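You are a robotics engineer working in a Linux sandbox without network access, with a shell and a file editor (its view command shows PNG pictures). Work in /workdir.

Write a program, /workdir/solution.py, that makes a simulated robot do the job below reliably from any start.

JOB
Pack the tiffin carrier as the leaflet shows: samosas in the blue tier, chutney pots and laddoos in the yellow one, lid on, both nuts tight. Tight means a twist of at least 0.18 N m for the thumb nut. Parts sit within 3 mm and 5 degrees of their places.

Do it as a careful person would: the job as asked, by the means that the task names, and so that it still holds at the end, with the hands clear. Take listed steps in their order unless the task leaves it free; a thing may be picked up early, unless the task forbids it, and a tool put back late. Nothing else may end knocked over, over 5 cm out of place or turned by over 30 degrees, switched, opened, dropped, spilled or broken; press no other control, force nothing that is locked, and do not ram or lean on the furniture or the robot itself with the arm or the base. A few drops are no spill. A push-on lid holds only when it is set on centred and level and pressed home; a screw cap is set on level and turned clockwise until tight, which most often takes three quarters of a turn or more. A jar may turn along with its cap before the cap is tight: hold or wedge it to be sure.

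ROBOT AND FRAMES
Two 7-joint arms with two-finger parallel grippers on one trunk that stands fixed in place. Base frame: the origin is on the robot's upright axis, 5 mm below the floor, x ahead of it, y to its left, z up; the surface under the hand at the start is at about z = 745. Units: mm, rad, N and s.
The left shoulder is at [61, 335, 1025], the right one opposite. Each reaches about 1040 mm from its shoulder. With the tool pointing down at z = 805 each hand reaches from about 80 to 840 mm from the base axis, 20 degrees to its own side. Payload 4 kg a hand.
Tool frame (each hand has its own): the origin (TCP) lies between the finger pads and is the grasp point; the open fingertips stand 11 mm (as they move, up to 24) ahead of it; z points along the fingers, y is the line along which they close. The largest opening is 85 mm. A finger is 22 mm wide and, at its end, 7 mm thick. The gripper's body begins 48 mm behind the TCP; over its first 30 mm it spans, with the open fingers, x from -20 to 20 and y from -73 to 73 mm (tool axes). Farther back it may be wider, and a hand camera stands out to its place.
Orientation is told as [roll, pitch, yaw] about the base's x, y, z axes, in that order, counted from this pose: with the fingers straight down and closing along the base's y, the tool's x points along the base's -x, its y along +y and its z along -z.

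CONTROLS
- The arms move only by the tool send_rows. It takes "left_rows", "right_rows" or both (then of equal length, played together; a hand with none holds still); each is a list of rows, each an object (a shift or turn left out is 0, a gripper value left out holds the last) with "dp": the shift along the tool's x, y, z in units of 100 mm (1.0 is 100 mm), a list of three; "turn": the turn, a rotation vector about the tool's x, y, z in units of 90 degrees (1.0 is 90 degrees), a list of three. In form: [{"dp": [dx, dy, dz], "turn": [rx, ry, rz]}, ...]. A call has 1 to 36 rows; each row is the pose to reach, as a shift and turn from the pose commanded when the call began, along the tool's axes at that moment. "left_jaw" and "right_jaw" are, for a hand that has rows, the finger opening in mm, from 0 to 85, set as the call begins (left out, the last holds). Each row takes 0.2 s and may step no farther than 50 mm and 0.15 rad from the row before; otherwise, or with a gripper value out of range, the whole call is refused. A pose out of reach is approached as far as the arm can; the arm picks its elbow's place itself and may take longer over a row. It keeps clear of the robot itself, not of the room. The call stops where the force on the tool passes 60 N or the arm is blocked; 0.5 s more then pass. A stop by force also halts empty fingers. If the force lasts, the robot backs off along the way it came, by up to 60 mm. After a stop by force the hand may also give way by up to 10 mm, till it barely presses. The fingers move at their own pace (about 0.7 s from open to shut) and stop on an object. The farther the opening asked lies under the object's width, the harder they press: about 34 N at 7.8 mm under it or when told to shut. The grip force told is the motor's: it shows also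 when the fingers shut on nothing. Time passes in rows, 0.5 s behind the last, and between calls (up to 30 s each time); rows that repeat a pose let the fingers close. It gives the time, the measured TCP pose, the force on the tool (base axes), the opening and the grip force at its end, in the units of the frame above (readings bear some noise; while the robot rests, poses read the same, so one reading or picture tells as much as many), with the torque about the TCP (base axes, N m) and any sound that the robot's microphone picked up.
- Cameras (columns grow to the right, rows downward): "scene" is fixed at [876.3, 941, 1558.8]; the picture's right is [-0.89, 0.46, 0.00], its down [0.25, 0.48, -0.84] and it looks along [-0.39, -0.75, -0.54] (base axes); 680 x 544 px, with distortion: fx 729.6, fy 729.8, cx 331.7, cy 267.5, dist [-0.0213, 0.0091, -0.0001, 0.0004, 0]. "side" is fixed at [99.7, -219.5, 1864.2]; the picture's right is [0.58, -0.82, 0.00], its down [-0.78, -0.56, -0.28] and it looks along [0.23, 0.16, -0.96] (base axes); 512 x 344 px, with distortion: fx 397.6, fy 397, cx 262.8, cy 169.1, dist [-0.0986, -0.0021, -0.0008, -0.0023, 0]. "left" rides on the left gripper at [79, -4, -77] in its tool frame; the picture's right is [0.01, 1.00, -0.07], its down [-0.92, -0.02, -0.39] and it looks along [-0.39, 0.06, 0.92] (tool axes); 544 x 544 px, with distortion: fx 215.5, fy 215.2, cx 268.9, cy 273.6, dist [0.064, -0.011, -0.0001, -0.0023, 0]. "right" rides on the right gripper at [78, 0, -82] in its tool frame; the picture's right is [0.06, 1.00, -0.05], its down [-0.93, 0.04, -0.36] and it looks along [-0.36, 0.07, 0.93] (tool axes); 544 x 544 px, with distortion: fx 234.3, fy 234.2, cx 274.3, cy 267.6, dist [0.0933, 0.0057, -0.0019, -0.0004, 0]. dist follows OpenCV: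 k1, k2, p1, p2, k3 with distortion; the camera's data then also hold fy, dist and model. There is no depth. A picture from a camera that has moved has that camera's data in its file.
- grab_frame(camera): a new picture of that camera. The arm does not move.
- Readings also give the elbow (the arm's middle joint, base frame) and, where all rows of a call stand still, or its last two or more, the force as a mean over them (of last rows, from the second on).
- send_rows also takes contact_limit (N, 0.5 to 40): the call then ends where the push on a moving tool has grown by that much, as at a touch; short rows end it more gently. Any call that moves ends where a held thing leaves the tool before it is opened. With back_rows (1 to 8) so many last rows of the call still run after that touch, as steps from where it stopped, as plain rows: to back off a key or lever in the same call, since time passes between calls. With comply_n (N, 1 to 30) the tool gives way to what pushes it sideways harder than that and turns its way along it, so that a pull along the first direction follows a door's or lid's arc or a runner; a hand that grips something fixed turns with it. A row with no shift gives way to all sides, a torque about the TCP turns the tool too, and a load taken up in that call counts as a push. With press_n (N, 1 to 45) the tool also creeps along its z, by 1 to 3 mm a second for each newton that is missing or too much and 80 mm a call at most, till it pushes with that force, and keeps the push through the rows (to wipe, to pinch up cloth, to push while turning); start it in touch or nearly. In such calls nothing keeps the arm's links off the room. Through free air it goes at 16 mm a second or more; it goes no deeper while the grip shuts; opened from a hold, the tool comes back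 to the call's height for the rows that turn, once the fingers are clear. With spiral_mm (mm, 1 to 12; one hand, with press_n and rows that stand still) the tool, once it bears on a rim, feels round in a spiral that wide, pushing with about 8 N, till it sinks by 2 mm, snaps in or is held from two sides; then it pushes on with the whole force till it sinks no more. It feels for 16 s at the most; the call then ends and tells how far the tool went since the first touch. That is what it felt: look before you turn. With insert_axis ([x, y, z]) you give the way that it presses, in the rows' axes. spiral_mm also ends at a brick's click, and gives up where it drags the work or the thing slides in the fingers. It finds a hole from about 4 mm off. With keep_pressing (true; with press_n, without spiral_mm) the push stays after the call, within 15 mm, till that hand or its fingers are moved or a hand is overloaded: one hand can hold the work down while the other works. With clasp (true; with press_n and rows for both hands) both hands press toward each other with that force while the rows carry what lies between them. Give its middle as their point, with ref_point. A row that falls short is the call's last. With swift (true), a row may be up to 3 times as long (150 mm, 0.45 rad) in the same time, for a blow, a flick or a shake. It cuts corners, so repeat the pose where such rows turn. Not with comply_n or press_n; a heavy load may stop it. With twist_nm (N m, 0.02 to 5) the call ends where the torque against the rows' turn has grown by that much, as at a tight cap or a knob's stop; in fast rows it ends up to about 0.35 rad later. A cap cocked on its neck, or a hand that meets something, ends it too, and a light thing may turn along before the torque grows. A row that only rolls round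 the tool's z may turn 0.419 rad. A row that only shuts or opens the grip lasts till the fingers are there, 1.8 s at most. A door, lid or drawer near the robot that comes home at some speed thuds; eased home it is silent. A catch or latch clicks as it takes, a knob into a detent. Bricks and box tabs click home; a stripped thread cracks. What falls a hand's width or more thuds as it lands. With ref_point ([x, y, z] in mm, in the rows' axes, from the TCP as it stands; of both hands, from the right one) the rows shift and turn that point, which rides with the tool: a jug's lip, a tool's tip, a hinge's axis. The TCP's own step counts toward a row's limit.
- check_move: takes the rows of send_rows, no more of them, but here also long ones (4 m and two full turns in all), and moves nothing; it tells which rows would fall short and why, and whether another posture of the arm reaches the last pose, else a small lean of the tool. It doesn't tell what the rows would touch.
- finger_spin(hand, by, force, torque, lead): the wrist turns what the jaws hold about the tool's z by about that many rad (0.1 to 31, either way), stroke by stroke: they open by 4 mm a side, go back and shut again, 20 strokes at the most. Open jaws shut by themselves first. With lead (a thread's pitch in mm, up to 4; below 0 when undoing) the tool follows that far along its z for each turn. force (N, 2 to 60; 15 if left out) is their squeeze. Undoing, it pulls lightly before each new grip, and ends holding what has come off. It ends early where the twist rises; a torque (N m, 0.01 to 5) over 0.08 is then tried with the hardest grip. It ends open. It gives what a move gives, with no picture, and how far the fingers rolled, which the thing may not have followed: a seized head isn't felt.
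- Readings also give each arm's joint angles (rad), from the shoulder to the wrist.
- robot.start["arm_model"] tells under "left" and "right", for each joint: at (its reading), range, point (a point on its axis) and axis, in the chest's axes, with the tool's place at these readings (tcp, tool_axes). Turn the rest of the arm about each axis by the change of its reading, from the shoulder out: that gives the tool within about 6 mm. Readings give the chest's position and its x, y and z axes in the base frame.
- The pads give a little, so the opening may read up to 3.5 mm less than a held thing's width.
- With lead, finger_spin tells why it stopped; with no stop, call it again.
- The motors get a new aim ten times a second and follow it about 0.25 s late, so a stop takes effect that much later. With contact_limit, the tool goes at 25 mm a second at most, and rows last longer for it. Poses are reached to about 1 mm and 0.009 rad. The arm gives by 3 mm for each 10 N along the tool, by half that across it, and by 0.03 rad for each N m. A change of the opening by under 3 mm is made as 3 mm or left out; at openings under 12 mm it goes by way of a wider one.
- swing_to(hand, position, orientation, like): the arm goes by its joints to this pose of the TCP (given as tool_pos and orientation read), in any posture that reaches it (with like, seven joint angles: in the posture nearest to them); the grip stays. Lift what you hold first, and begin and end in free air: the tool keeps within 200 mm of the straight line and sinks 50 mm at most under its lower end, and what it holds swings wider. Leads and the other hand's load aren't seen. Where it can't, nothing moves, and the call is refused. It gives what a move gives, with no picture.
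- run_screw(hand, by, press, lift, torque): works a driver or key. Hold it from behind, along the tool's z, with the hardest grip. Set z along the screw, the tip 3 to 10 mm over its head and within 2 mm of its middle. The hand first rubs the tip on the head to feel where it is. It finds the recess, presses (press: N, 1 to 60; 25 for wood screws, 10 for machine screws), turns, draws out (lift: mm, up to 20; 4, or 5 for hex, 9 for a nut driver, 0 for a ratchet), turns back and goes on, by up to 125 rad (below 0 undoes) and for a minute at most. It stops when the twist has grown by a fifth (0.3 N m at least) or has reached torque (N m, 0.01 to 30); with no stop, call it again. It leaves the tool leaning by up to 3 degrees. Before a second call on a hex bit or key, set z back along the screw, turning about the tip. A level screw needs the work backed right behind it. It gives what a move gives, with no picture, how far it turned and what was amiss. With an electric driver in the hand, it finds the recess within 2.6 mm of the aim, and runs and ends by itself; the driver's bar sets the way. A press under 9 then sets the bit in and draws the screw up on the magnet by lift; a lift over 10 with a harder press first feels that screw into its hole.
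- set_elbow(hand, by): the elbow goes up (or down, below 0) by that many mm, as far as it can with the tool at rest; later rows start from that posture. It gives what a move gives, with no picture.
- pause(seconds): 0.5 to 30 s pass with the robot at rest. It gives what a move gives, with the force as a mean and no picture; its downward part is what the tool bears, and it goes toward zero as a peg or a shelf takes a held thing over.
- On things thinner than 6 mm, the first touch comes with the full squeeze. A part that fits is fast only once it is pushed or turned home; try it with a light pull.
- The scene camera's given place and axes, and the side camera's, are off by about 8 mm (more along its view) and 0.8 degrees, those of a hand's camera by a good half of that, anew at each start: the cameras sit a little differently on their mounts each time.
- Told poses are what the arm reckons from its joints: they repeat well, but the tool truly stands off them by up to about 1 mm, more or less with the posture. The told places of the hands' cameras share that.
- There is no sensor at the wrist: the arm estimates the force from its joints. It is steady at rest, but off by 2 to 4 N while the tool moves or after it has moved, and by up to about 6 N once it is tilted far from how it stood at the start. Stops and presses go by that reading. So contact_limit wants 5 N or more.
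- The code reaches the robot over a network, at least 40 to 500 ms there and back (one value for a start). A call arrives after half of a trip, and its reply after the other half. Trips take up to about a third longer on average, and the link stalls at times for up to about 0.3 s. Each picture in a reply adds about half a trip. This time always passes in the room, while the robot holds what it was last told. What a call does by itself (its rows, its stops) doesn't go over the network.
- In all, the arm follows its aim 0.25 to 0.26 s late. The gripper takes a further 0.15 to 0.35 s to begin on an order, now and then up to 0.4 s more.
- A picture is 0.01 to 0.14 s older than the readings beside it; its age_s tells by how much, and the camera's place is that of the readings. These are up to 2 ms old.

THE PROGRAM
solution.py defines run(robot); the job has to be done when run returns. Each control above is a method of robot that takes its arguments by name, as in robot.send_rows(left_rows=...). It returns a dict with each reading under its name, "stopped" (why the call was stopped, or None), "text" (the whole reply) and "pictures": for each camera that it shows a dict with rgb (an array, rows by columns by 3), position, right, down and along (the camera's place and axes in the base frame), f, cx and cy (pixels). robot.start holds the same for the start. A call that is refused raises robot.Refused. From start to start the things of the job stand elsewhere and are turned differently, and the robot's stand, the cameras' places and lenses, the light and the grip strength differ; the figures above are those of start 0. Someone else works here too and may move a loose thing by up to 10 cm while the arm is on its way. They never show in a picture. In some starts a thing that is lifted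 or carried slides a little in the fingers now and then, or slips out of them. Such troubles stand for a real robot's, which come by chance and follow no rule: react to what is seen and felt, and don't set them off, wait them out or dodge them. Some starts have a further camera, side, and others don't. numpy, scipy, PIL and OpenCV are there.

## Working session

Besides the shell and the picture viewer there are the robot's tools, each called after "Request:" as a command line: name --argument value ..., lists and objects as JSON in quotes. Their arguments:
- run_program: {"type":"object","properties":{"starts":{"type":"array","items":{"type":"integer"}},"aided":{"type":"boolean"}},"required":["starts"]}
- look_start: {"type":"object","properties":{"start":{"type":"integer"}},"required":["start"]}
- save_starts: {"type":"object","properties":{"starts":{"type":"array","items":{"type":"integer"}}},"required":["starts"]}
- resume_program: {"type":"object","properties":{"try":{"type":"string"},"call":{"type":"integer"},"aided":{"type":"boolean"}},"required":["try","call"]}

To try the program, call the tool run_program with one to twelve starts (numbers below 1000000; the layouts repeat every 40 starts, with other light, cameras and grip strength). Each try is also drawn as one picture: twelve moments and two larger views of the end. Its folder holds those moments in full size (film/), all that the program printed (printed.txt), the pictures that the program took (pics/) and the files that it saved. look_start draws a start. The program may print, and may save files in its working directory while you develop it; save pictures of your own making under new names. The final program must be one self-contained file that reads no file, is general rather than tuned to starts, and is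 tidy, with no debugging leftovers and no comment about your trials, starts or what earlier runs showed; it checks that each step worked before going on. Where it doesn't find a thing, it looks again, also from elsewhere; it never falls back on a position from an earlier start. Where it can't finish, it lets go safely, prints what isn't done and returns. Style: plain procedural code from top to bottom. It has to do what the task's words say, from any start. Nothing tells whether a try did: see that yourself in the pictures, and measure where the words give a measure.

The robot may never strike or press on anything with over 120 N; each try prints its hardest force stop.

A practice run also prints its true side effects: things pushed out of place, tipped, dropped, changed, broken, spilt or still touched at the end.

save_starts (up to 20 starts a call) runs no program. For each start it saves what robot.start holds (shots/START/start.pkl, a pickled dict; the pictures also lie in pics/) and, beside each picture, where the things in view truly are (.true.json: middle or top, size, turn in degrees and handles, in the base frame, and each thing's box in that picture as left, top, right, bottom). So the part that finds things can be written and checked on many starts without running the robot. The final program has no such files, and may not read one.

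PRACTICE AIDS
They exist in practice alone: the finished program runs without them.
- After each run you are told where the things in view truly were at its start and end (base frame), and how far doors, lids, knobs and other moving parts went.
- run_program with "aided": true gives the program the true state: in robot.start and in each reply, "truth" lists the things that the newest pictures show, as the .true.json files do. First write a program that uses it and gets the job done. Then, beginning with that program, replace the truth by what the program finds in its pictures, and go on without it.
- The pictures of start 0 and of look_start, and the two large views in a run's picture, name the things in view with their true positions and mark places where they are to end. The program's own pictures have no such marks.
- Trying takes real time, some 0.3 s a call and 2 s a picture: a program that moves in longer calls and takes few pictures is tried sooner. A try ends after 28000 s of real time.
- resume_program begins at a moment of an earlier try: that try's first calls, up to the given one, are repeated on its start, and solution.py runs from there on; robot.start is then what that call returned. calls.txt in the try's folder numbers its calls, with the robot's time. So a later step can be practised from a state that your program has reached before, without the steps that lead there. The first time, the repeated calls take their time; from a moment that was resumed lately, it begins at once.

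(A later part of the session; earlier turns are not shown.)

```bash
cd /workdir; head -30 runs/010_start0/printed.txt | cut -c1-200
```

```text
r [ 524.2 -207.6  885. ] [-2.03  0.    0.  ] err [-0.1  1.3 -9.1] [-0.    -0.003 -0.002] F [1.7, -1.4, 0.6] w 25.2 18.9  it sank and bears again, or i
 177.3 [524.1, -206.3, 875.9] -2.035 [1.7, -1.4, 0.6] 0.19 25.2 18.9 0.555 [1.1, -1.7, 1.6] stopped in row 3 (right hand): it sank and bears again, or is held fro
l [503.1 -15.6 900. ] [ 4.83 -0.4   0.  ] err [-0.  -0.   0.1] [ 0.002  0.002 -0.003] F [0.0, -0.4, 1.4] w 39.9 0.1 
l [503.1 -26.6 857.6] [ 4.83 -0.4   0.  ] err [0.1 0.1 0.2] [0.002 0.    0.002] F [1.0, -0.1, 2.2] w 39.9 0.0 
l [503.1 -26.6 857.6] [ 4.83 -0.4   0.  ] err [-0.2 -0.   0.2] [0.002 0.    0.002] F [0.9, -0.2, 1.8] w 22.5 19.8 
roll 191.6 [524.2, -206.3, 876.4] -0.333 [0.7, -0.5, 0.4] 0.07 38.4 0.0 1.82 [1.0, 0.1, 1.7] 
roll 197.4 [523.7, -205.8, 874.3] 0.947 [1.0, -2.6, -0.1] 0.03 25.2 17.5 -1.627 [0.8, -0.2, 1.8] 
open 199.1 [524.4, -206.4, 875.4] 0.947 [0.7, -1.0, 0.5] 0.0 38.4 0.1 -1.628 [1.1, -0.2, 1.5] 
[([524.0, -206.0, 856.0], 21.0)]
roll 202.6 [524.2, -206.9, 874.7] -1.409 [2.6, -1.7, 0.2] 0.11 38.4 0.1 0.576 [0.4, 0.1, 1.7] 
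roll 210.0 [524.2, -206.5, 873.6] -0.124 [0.6, -1.7, -1.6] -0.02 24.3 18.0 -2.587 [1.1, 0.2, 1.9] 
open 212.4 [524.0, -206.6, 874.7] -0.124 [-0.3, -1.7, 1.3] -0.05 38.1 0.1 -2.587 [0.8, -0.5, 1.7] 
[([523.0, -207.0, 855.0], 98.0)]
roll 216.8 [525.1, -207.4, 874.4] -1.52 [1.8, -1.0, 0.2] 0.04 38.1 0.1 0.602 [0.3, 0.0, 1.8] 
roll 223.5 [524.1, -206.3, 872.8] -0.234 [1.4, -0.9, 0.1] 0.02 24.9 19.6 -2.672 [0.5, -0.6, 1.6] 
open 225.9 [523.9, -206.5, 873.4] -0.234 [1.9, -1.1, 0.4] 0.03 37.5 0.1 -2.672 [0.5, -0.4, 1.5] 
[([524.0, -207.0, 855.0], -180.0)]
roll 230.4 [524.4, -207.6, 873.6] -1.545 [1.5, -3.0, -0.6] 0.04 37.5 0.0 0.593 [0.1, 0.1, 1.5] 
roll 236.9 [524.3, -206.5, 872.2] -0.263 [2.1, -2.5, -1.0] 0.19 25.2 18.1 -2.714 [0.8, -0.6, 1.4] 
open 238.5 [523.9, -207.1, 872.8] -0.263 [1.4, -0.8, 0.0] 0.21 38.4 0.1 -2.714 [0.5, -0.1, 1.4] 
[([524.0, -207.0, 854.0], -104.0)]
roll 243.0 [524.9, -207.7, 872.6] -1.531 [0.8, -1.0, 0.5] 0.13 38.4 0.0 0.604 [0.1, -0.1, 1.4] 
roll 249.2 [524.0, -206.9, 871.4] -0.253 [-0.8, -1.1, 0.2] 0.05 24.3 18.4 -2.707 [0.7, -0.6, 1.4] 
open 250.7 [524.0, -206.9, 871.5] -0.253 [0.4, 0.3, 0.1] 0.05 38.1 0.0 -2.709 [0.6, 0.0, 1.7] 
[([523.0, -207.0, 853.0], -30.0)]
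roll 255.4 [524.5, -207.3, 871.8] -1.525 [2.2, -1.2, 2.4] 0.1 38.1 0.1 0.581 [0.3, 0.4, 1.6] 
roll 261.6 [524.3, -206.3, 870.6] -0.246 [0.1, -3.4, -0.2] 0.01 25.2 18.3 -2.684 [0.8, 0.1, 1.6] 
open 263.2 [523.9, -206.9, 870.9] -0.246 [0.8, -1.2, -0.6] 0.03 38.4 0.0 -2.683 [0.8, 0.0, 1.7] 
[([524.0, -206.0, 853.0], 45.0)]
roll 267.9 [524.1, -207.0, 870.8] -1.541 [0.1, -0.8, -0.2] 0.02 38.4 0.1 0.567 [0.2, 0.6, 2.1] 
```

```bash
cd /workdir; ls; ls runs shots v | head -100; cat cam.py; cat fit0.py; cat tr.py; cat mont.py
```

```text
cal0.npy
cam.py
ex.py
fit0.py
fit1.py
lib0.py
lib1.py
mont.py
pics
plane.pkl
runs
shots
solution.py
start0
t1.py
t2.py
t3.py
t4.py
tr.py
v
runs:
002_start0
003_start0
004_start0
005_start0
006_start0
007_start0
008_start0
009_start0
010_start0

shots:
0
1
10
11
12
13
14
15
16
17
18
19
2
3
4
5
6
7
8
9

v:
a.png
b.png
left0.png
left12.png
left6.png
right0.png
right12.png
right6.png
scene0.png
scene12.png
scene6.png
import numpy as np, cv2, pickle
def axes(c): return np.array([c['right'],c['down'],c['along']],float)
def project(c,P):
    q=(np.asarray(P,float)-c['position'])@axes(c).T
    x=q[...,0]/q[...,2]; y=q[...,1]/q[...,2]
    k1,k2,p1,p2,k3=c['dist']; r=x*x+y*y; g=1+r*(k1+r*(k2+r*k3))
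    return np.stack([c['f']*(x*g+2*p1*x*y+p2*(r+2*x*x))+c['cx'],c['fy']*(y*g+p1*(r+2*y*y)+2*p2*x*y)+c['cy']],-1)
def rays(c,uv):
    K=np.array([[c['f'],0,c['cx']],[0,c['fy'],c['cy']],[0,0,1.]])
    n=cv2.undistortPointsIter(np.asarray(uv,float).reshape(-1,1,2),K,np.array(c['dist'],float),None,None,(3,40,1e-9)).reshape(-1,2)
    return np.c_[n,np.ones(len(n))]@axes(c)
def onz(c,uv,z):
    d=rays(c,uv); return c['position']+d*((z-c['position'][2])/d[:,2])[:,None]
def sample(c,P,inter=cv2.INTER_CUBIC):
    uv=project(c,P).astype(np.float32)
    return cv2.remap(c['rgb'],uv[...,0],uv[...,1],inter)
def L(d,n,h='right'): return pickle.load(open(f'/workdir/runs/{d}/{n}.pkl','rb'))['pictures'][h]
import glob,json
def loadpics(d,h='*'):
    out=[]
    for f in sorted(glob.glob(f'/workdir/runs/{d}/pics/*_{h}.png'),key=lambda f:int(f.split('/')[-1].split('_')[0])):
        c=json.load(open(f[:-3]+'json'))
        for k in ('position','right','down','along','dist'): c[k]=np.array(c[k],float)
        c['rgb']=cv2.imread(f)[...,::-1].copy(); c['name']=f.split('/')[-1][:-4]
        out.append(c)
    return out
from cam import *
from scipy.optimize import least_squares
from scipy.spatial.transform import Rotation as Rot
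def corrected(c,d):
    A=axes(c); o=dict(c); B=Rot.from_rotvec(np.array(d[:3])/1000).as_matrix().T@A
    o['right'],o['down'],o['along']=B; o['position']=c['position']+np.array(d[3:6])@A
    if len(d)>6: o['f']=c['f']+d[6]; o['fy']=c['fy']+d[6]; o['cx']=c['cx']+d[7]; o['cy']=c['cy']+d[8]
    return o
def circle(x,y,z,r,n=48):
    a=np.arange(n)*2*np.pi/n
    return np.c_[x+r*np.cos(a),y+r*np.sin(a),np.full(n,z)],np.c_[-np.sin(a),np.cos(a),0*a]
def cat(*l): return np.vstack([a for a,b in l]),np.vstack([b for a,b in l])
def find(c,P,T,reach):
    if 'sm' not in c: c['sm']=cv2.GaussianBlur(c['rgb'].astype(np.float32),(0,0),0.7)
    uv=project(c,P); t=project(c,P+0.05*T)-uv; t/=np.linalg.norm(t,axis=1)[:,None]; n=np.c_[-t[:,1],t[:,0]]
    s=np.arange(-reach-.75,reach+.76,.25)
    g=(uv[:,None]+s[None,:,None]*n[:,None]).astype(np.float32)
    pr=cv2.remap(c['sm'],g[...,0],g[...,1],cv2.INTER_CUBIC)
    G=np.linalg.norm(pr[:,4:]-pr[:,:-4],axis=2); s=s[2:-2]
    k=np.argmax(G[:,1:-1],1)+1; i=np.arange(len(k)); a,b,d=G[i,k-1],G[i,k],G[i,k+1]
    ok=(b>=a)&(b>=d)&(b>5)&(uv[:,1]<325)&(uv.min(1)>5)&(uv.max(1)<538)
    off=s[k]+.25*.5*(a-d)/np.minimum(a-2*b+d,-1e-6)*ok
    return uv+off[:,None]*n,n*ok[:,None]
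def fit(groups,x0,reaches,cal=None):
    # groups: list of (cam, model(x,c)); x[:nc] calibration
    x=np.array(x0,float)
    cc=(lambda c,x:corrected(c,x[:cal])) if cal else (lambda c,x:c)
    for c,m in groups: 
        if 'sm' not in c: c['sm']=cv2.GaussianBlur(c['rgb'].astype(np.float32),(0,0),0.7)
    for reach in reaches:
        E=[find(cc(c,x),*m(x,cc(c,x)),reach) for c,m in groups]
        def res(x,split=False):
            R=[((project(cc(c,x),m(x,cc(c,x))[0])-e)*n).sum(1)[n.any(1)] for (c,m),(e,n) in zip(groups,E)]
            return R if split else np.concatenate(R+[(x-x0)*1e-2])
        f=least_squares(res,x,loss='cauchy',f_scale=max(.3,reach/5),max_nfev=15); x=f.x
    return x,res(x,True)
import json,pickle,glob
def truth(s):
    out=[]
    for f in glob.glob(f'/workdir/shots/{s}/pics/000_*.true.json'):
        for t in json.load(open(f))['things']:
            if not any(o['name']==t['name'] and o['centre']==t['centre'] for o in out): out.append(t)
    return out
def start(s): return pickle.load(open(f'/workdir/shots/{s}/start.pkl','rb'))
import pickle,sys,numpy as np,cv2
def mont(ims,cols,fn,size=None):
    h=max(i.shape[0] for i in ims);w=max(i.shape[1] for i in ims)
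    rows=(len(ims)+cols-1)//cols
    M=np.zeros((rows*h,cols*w,3),np.uint8)
    for k,i in enumerate(ims):
        M[k//cols*h:k//cols*h+i.shape[0],k%cols*w:k%cols*w+i.shape[1]]=i
    cv2.imwrite(fn,M[...,::-1])
if __name__=='__main__':
    for cam in ['scene','left','right']:
      for b in range(0,18,6):
        ims=[]
        for s in range(b,b+6):
            d=pickle.load(open(f'shots/{s}/start.pkl','rb'))
            ims.append(d['pictures'][cam]['rgb'])
        mont(ims,3,f'v/{cam}{b}.png')
```

```bash
cd /workdir; cat fit1.py; cat lib1.py; cat ex.py; cat solution.py | head -150
```

```text
from cam import *
from scipy.optimize import least_squares
from scipy.spatial.transform import Rotation as Rot
from fit0 import corrected
np.set_printoptions(precision=2,suppress=True,linewidth=170)
WARM=np.array([.7,.3,-1]);GREEN=np.array([-.5,1,-.5])*2;BLUE=np.array([-1,0,1.]);DARK=-np.ones(3)/3
def lathe(profile,x=0,y=0,n=48):
    a=np.arange(n)*2*np.pi/n
    return np.vstack([np.c_[x+r*np.cos(a),y+r*np.sin(a),np.full(n,z)] for r,z in profile])
def prep(c):
    if 'sm' not in c:
        im=c['rgb'].astype(np.float32); px=im[:320:4,::4].reshape(-1,3)+1
        g=np.median(px/px.mean(1,keepdims=True),0)
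        c['sm']=cv2.GaussianBlur(im/g.astype(np.float32),(0,0),0.7)
    return c
def outline(c,P,gap=3):
    uv=project(c,P); i=cv2.convexHull(uv.astype(np.float32),returnPoints=False)[:,0]; j=np.roll(i,-1)
    d=uv[j]-uv[i]; l=np.linalg.norm(d,axis=1); e=np.cumsum(l); n=int(np.clip(e[-1]/gap,16,100))
    t=(np.arange(n)+.5)*e[-1]/n; k=np.searchsorted(e,t); w=1-(e[k]-t)/l[k]
    return i[k],j[k],w[:,None],np.c_[d[k,1],-d[k,0]]/l[k,None]
def find(c,uv,n,reach,col):
    s=np.arange(-reach-.75,reach+.76,.25)
    g=(uv[:,None]+s[None,:,None]*n[:,None]).astype(np.float32)
    pr=cv2.remap(c['sm'],g[...,0],g[...,1],cv2.INTER_CUBIC)
    D=pr[:,:-4]-pr[:,4:]
    G=np.linalg.norm(D,axis=2)/1.7 if col is None else D@col; s=s[2:-2]
    k=np.argmax(G[:,1:-1],1)+1; i=np.arange(len(k)); a,b,d=G[i,k-1],G[i,k],G[i,k+1]
    ok=(b>=a)&(b>=d)&(b>3)&(uv[:,1]<325)&(uv.min(1)>5)&(uv.max(1)<538)
    off=s[k]+.25*.5*(a-d)/np.minimum(a-2*b+d,-1e-6)*ok
    return uv+off[:,None]*n,ok
def fit(groups,x0,reaches,cal=None):
    x=np.array(x0,float)
    cc=(lambda c,x:corrected(c,x[:cal])) if cal else (lambda c,x:c)
    for c,m,col in groups: prep(c)
    for reach in reaches:
        E=[]
        for c,m,col in groups:
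            c2=cc(c,x);P=m(x); i,j,w,n=outline(c2,P); e,ok=find(c2,project(c2,P[i]*(1-w)+P[j]*w),n,reach,col)
            E.append((i[ok],j[ok],w[ok],n[ok],e[ok]))
        def res(x,split=False):
            R=[];M={};CC={}
            for (c,m,col),(i,j,w,n,e) in zip(groups,E):
                if m not in M: M[m]=m(x)
                if id(c) not in CC: CC[id(c)]=cc(c,x)
                P=M[m]; R.append(((project(CC[id(c)],P[i]*(1-w)+P[j]*w)-e)*n).sum(1))
            return R if split else np.concatenate(R+[(x-x0)*3e-2])
        f=least_squares(res,x,loss='cauchy',f_scale=max(.3,reach/5),max_nfev=8); x=f.x
    return x,res(x,True)
def sees(c,p,dmax=300):
    q=(np.array(p)-c['position'])@axes(c).T
    if q[2]<50 or np.linalg.norm(q)>dmax or max(abs(q[:2]/q[2]))>1.2: return False
    u,v=project(c,p); return 30<u<510 and 30<v<310
def rz(a): return Rot.from_euler('z',a,degrees=True).as_matrix()
import numpy as np, cv2, pickle, time
from scipy.spatial.transform import Rotation as Rot
DOWN=np.diag([-1.,1.,-1.])
def ori(yaw=0,pitch=0,roll=0):
    return Rot.from_euler('xyz',[roll,pitch,yaw]).as_matrix()@DOWN
S={}
def pose(h,r=None):
    r=r or S['r']
    o=r[h+'_orientation']
    return np.array(r[h+'_tool_pos'],float),ori(o[2],o[1],o[0])
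def init(robot):
    S['r']=robot.start; S['robot']=robot
    for h in ('left','right'):
        S[h]=pose(h); y=robot.start[h+'_orientation'][2]
        if h=='right' and y>0.6: y-=2*np.pi
        if h=='left' and y<-0.6: y+=2*np.pi
        S[h+'a']=np.array([y,robot.start[h+'_orientation'][1],0.])
def go(h,p,yaw=None,pitch=0,roll=0,jaw=None,step=40,hold=0,quiet=False,**kw):
    p0,R0=S[h]; a0=S[h+'a']; a=np.array([a0[0] if yaw is None else yaw,pitch,roll]); p=np.array(p,float)
    n=int(max(1,np.ceil(np.linalg.norm(p-p0)/step),np.ceil(np.linalg.norm(a-a0)/0.13)))
    P=[(p0+(p-p0)*k/n,ori(*(a0+(a-a0)*k/n))) for k in range(1,n+1)]
    P+=P[-1:]*hold
    while P:
        q,P=P[:36],P[36:]
        p0,R0=S[h]
        args={h+'_rows':[dict(dp=list(R0.T@(x-p0)/100),turn=list(Rot.from_matrix(R0.T@R).as_rotvec()/(np.pi/2))) for x,R in q]}
        if jaw is not None: args[h+'_jaw']=jaw
        r=S['r']=S['robot'].send_rows(**args,**kw)
        S[h]=q[-1]
        if r['stopped']:
            d=q[-1][0]-p0
            S[h]=(p0+d*((pose(h)[0]-p0)@d)/(d@d+1e-9),q[-1][1]); break
    S[h+'a']=a
    p1,R1=pose(h)
    if not quiet or np.linalg.norm(p1-p)>3 or r['stopped']:
        print(h[0],np.round(p,1),np.round(a,2),'err',np.round(p1-p,1),np.round(Rot.from_matrix(R1@ori(*a).T).as_rotvec(),3),'F',r[h+'_wrist_force'],'w',r[h+'_grip_width'],r[h+'_finger_force'],(r['stopped'] or '')[30:60])
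    if np.linalg.norm(p1-S[h][0])>6: S[h]=(p1,R1)
    return r
PICS={}
def snap(h,name):
    r=S['robot'].grab_frame(camera=h)
    c=r['pictures'][h]; c['tool']=pose(h); c['jaw']=S['r'][h+'_grip_width']; c['hand']=h
    PICS.setdefault(name,[]).append(c)
    return r
def view(h,name,target,dist,yaw,pitch=0,roll=0,off=0.15):
    R=ori(yaw,pitch,roll); d=R@np.array([-off,0,1.]); d/=np.linalg.norm(d)
    go(h,np.array(target)-d*dist-R@[79,0,-80],yaw,pitch,roll,hold=2,quiet=True)
    snap(h,name)
FR=np.array([512.5,-121.45]);FA=np.radians(-82.25);Z=752.6
def u(a): return np.array([np.cos(a),np.sin(a)])
def fine(h,p,yaw):
    p=np.array(p,float);q=p.copy();a=yaw
    for i in range(8):
        go(h,q,a,hold=1,quiet=True)
        p1,R1=pose(h); e=p-p1; ea=Rot.from_matrix(ori(yaw)@R1.T).as_rotvec()[2]
        if np.hypot(*e[:2])+abs(ea)*86<.5: break
        go(h,p+np.random.randn(3)*[3,3,0]+[0,0,3],yaw+np.random.choice([-.03,.03]),quiet=True)
    print('fine',i,e,ea)
def tier(h,c,a,zb,off=(0,0)):
    g=np.array(c)
    y=a+np.pi/4; y=-0.3-((-0.3-y)%(2*np.pi))
    go(h,[*g,930],y,jaw=36,quiet=True)
    go(h,[*g,Z+24+20],quiet=True)
    go(h,[*g,Z+24+1],step=1,contact_limit=5)
    z=S[h][0][2]+1.5
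    go(h,[*g,z],jaw=36)
    go(h,[*g,z],jaw=0,hold=5)
    p,R=pose(h); loc=R.T@(np.array([*c,Z])-p); loc[1]=0
    go(h,[*g,930],hold=3); print(S['r'][h+'_torque']); snap(h,'held')
    y=FA+np.pi/4-np.pi
    t=np.array([*FR,Z+105.6-28.2])-ori(y)@loc+[*off,0]
    go(h,[*t[:2],930],y,quiet=True); snap(h,'held')
    fine(h,t+[0,0,3],y); snap(h,'held')
    r=go(h,t-[0,0,15],step=1,contact_limit=6); snap(h,'held')
    if r['stopped']:
        pass
        r=go(h,S[h][0],hold=3,press_n=6,spiral_mm=3); print(r['text'].split('1.0]]')[-1])
    r=go(h,[*S[h][0][:2],zb-3+loc[2]],step=3,contact_limit=10); snap(h,'held')
    print('seat',pose(h)[0][2]-loc[2]-Z)
    go(h,S[h][0],jaw=34,hold=4)
    go(h,[*S[h][0][:2],930],quiet=True);snap(h,'held')
def mv(h,p,y,z,w,q,y2,z2,wo,**kw):
    go(h,[*p,930],y,jaw=w+16,quiet=True)
    go(h,[*p,z],step=20,quiet=True)
    go(h,[*p,z],jaw=w,hold=5)
    go(h,[*p,930],quiet=True); snap(h,'item')
    go(h,[*q,930],y2,quiet=True)
    fine(h,[*q,z2+18],y2); snap(h,'item')
    go(h,[*q,z2],step=1,contact_limit=5)
    if wo:
        go(h,S[h][0],jaw=wo,hold=5)
        go(h,[*q,900],quiet=True); snap(h,'item')
import numpy as np, cv2, pickle, time
from scipy.spatial.transform import Rotation as Rot
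DOWN=np.diag([-1.,1.,-1.])
def ori(yaw=0,pitch=0,roll=0):
    return Rot.from_euler('xyz',[roll,pitch,yaw]).as_matrix()@DOWN
S={}
def pose(h,r=None):
    r=r or S['r']
    o=r[h+'_orientation']
    return np.array(r[h+'_tool_pos'],float),ori(o[2],o[1],o[0])
def init(robot):
    S['r']=robot.start; S['robot']=robot
    for h in ('left','right'):
        S[h]=pose(h); y=robot.start[h+'_orientation'][2]
        if h=='right' and y>0.6: y-=2*np.pi
        if h=='left' and y<-0.6: y+=2*np.pi
        S[h+'a']=np.array([y,robot.start[h+'_orientation'][1],0.])
def go(h,p,yaw=None,pitch=0,roll=0,jaw=None,step=40,hold=0,quiet=False,**kw):
    p0,R0=S[h]; a0=S[h+'a']; a=np.array([a0[0] if yaw is None else yaw,pitch,roll]); p=np.array(p,float)
    n=int(max(1,np.ceil(np.linalg.norm(p-p0)/step),np.ceil(np.linalg.norm(a-a0)/0.13)))
    P=[(p0+(p-p0)*k/n,ori(*(a0+(a-a0)*k/n))) for k in range(1,n+1)]
    P+=P[-1:]*hold
    while P:
        q,P=P[:36],P[36:]
        p0,R0=S[h]
        args={h+'_rows':[dict(dp=list(R0.T@(x-p0)/100),turn=list(Rot.from_matrix(R0.T@R).as_rotvec()/(np.pi/2))) for x,R in q]}
        if jaw is not None: args[h+'_jaw']=jaw
        r=S['r']=S['robot'].send_rows(**args,**kw)
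        S[h]=q[-1]
        if r['stopped']:
            d=q[-1][0]-p0
            S[h]=(p0+d*((pose(h)[0]-p0)@d)/(d@d+1e-9),q[-1][1]); break
    S[h+'a']=a
    p1,R1=pose(h)
    if not quiet or np.linalg.norm(p1-p)>3 or r['stopped']:
        print(h[0],np.round(p,1),np.round(a,2),'err',np.round(p1-p,1),np.round(Rot.from_matrix(R1@ori(*a).T).as_rotvec(),3),'F',r[h+'_wrist_force'],'w',r[h+'_grip_width'],r[h+'_finger_force'],(r['stopped'] or '')[30:60])
    if np.linalg.norm(p1-S[h][0])>6: S[h]=(p1,R1)
    return r
PICS={}
def snap(h,name):
    r=S['robot'].grab_frame(camera=h)
    c=r['pictures'][h]; c['tool']=pose(h); c['jaw']=S['r'][h+'_grip_width']; c['hand']=h
    PICS.setdefault(name,[]).append(c)
    return r
def view(h,name,target,dist,yaw,pitch=0,roll=0,off=0.15):
    R=ori(yaw,pitch,roll); d=R@np.array([-off,0,1.]); d/=np.linalg.norm(d)
    go(h,np.array(target)-d*dist-R@[79,0,-80],yaw,pitch,roll,hold=2,quiet=True)
    snap(h,name)
FR=np.array([512.5,-121.45]);FA=np.radians(-82.25);Z=752.6
def u(a): return np.array([np.cos(a),np.sin(a)])
def fine(h,p,yaw):
    p=np.array(p,float);q=p.copy();a=yaw
    for i in range(8):
        go(h,q,a,hold=1,quiet=True)
        p1,R1=pose(h); e=p-p1; ea=Rot.from_matrix(ori(yaw)@R1.T).as_rotvec()[2]
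        if np.hypot(*e[:2])+abs(ea)*86<.5: break
        go(h,p+np.random.randn(3)*[3,3,0]+[0,0,3],yaw+np.random.choice([-.03,.03]),quiet=True)
    print('fine',i,e,ea)
def tier(h,c,a,zb,off=(0,0)):
    g=np.array(c)
    y=a+np.pi/4; y=-0.3-((-0.3-y)%(2*np.pi))
    go(h,[*g,930],y,jaw=36,quiet=True)
    go(h,[*g,Z+24+20],quiet=True)
    go(h,[*g,Z+24+1],step=1,contact_limit=5)
    z=S[h][0][2]+1.5
    go(h,[*g,z],jaw=36)
    go(h,[*g,z],jaw=0,hold=5)
    p,R=pose(h); loc=R.T@(np.array([*c,Z])-p); loc[1]=0
    go(h,[*g,930],hold=3); print(S['r'][h+'_torque']); snap(h,'held')
    y=FA+np.pi/4-np.pi
    t=np.array([*FR,Z+105.6-28.2])-ori(y)@loc+[*off,0]
    go(h,[*t[:2],930],y,quiet=True); snap(h,'held')
    fine(h,t+[0,0,3],y); snap(h,'held')
    r=go(h,t-[0,0,15],step=1,contact_limit=6); snap(h,'held')
    if r['stopped']:
        pass
        r=go(h,S[h][0],hold=3,press_n=6,spiral_mm=3); print(r['text'].split('1.0]]')[-1])
    r=go(h,[*S[h][0][:2],zb-3+loc[2]],step=3,contact_limit=10); snap(h,'held')
    print('seat',pose(h)[0][2]-loc[2]-Z)
    go(h,S[h][0],jaw=34,hold=4)
    go(h,[*S[h][0][:2],930],quiet=True);snap(h,'held')
def mv(h,p,y,z,w,q,y2,z2,wo,**kw):
    go(h,[*p,930],y,jaw=w+16,quiet=True)
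    go(h,[*p,z],step=20,quiet=True)
    go(h,[*p,z],jaw=w,hold=5)
    go(h,[*p,930],quiet=True); snap(h,'item')
    go(h,[*q,930],y2,quiet=True)
    fine(h,[*q,z2+18],y2); snap(h,'item')
    go(h,[*q,z2],step=1,contact_limit=5)
    if wo:
        go(h,S[h][0],jaw=wo,hold=5)
        go(h,[*q,900],quiet=True); snap(h,'item')
def show(r,t=''):
    S['r']=r
    print(t,r['clock'],r['right_tool_pos'],r['right_orientation'][2],r['right_wrist_force'],r['right_torque'][2],r['right_grip_width'],r['right_finger_force'],r['right_joint angles'][6],r['left_wrist_force'],r['text'].split('1.0]]')[-1].strip()[:70])
def run(robot):
    init(robot);h='right'
    r=go(h,S[h][0],hold=2,press_n=6,spiral_mm=4,quiet=True); show(r)
    S[h]=(pose(h)[0],S[h][1]); p=S[h][0].copy()
    q=p[:2]-172*u(np.radians(-83))
    y=np.radians(-83+360)
    go('left',[*(q+[0,20]),900],y,-0.4,jaw=40)
    go('left',[*(q+[0,9]),Z+83+22],y,-0.4,contact_limit=6)
    go('left',S['left'][0],y,-0.4,jaw=20,hold=4)
    def roll(a,step,**kw):
        n=int(np.ceil(abs(a)/step))
        r=robot.send_rows(right_rows=[dict(turn=[0,0,a*k/n/(np.pi/2)]) for k in range(1,n+1)],**kw); show(r,'roll'); return r
    def jaw(w,dz=0):
        r=robot.send_rows(right_rows=[dict(dp=[0,0,dz/100])]*3,right_jaw=w); return r
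    jaw(38);roll(-1.7,.4)
    for i in range(10):
        jaw(23,.8)
        r=roll(5,.4,twist_nm=.25)
        show(jaw(38),'open')
        print([(t['centre'],t['yaw']) for t in snap(h,'n')['truth'] if 'nut' in t['name'] and t['centre'][2]>800])
        roll(-(2.3-r['right_joint angles'][6]),.4)
        if r['stopped']: break
    for tq in (.3,.4,.5,.8):
        show(jaw(0),'shut')
        roll(1.,.03,twist_nm=tq)
        show(jaw(0),'wait')
        show(jaw(38),'open')
        print([(t['centre'],t['yaw']) for t in snap(h,'n')['truth'] if 'nut' in t['name'] and t['centre'][2]>800])
```

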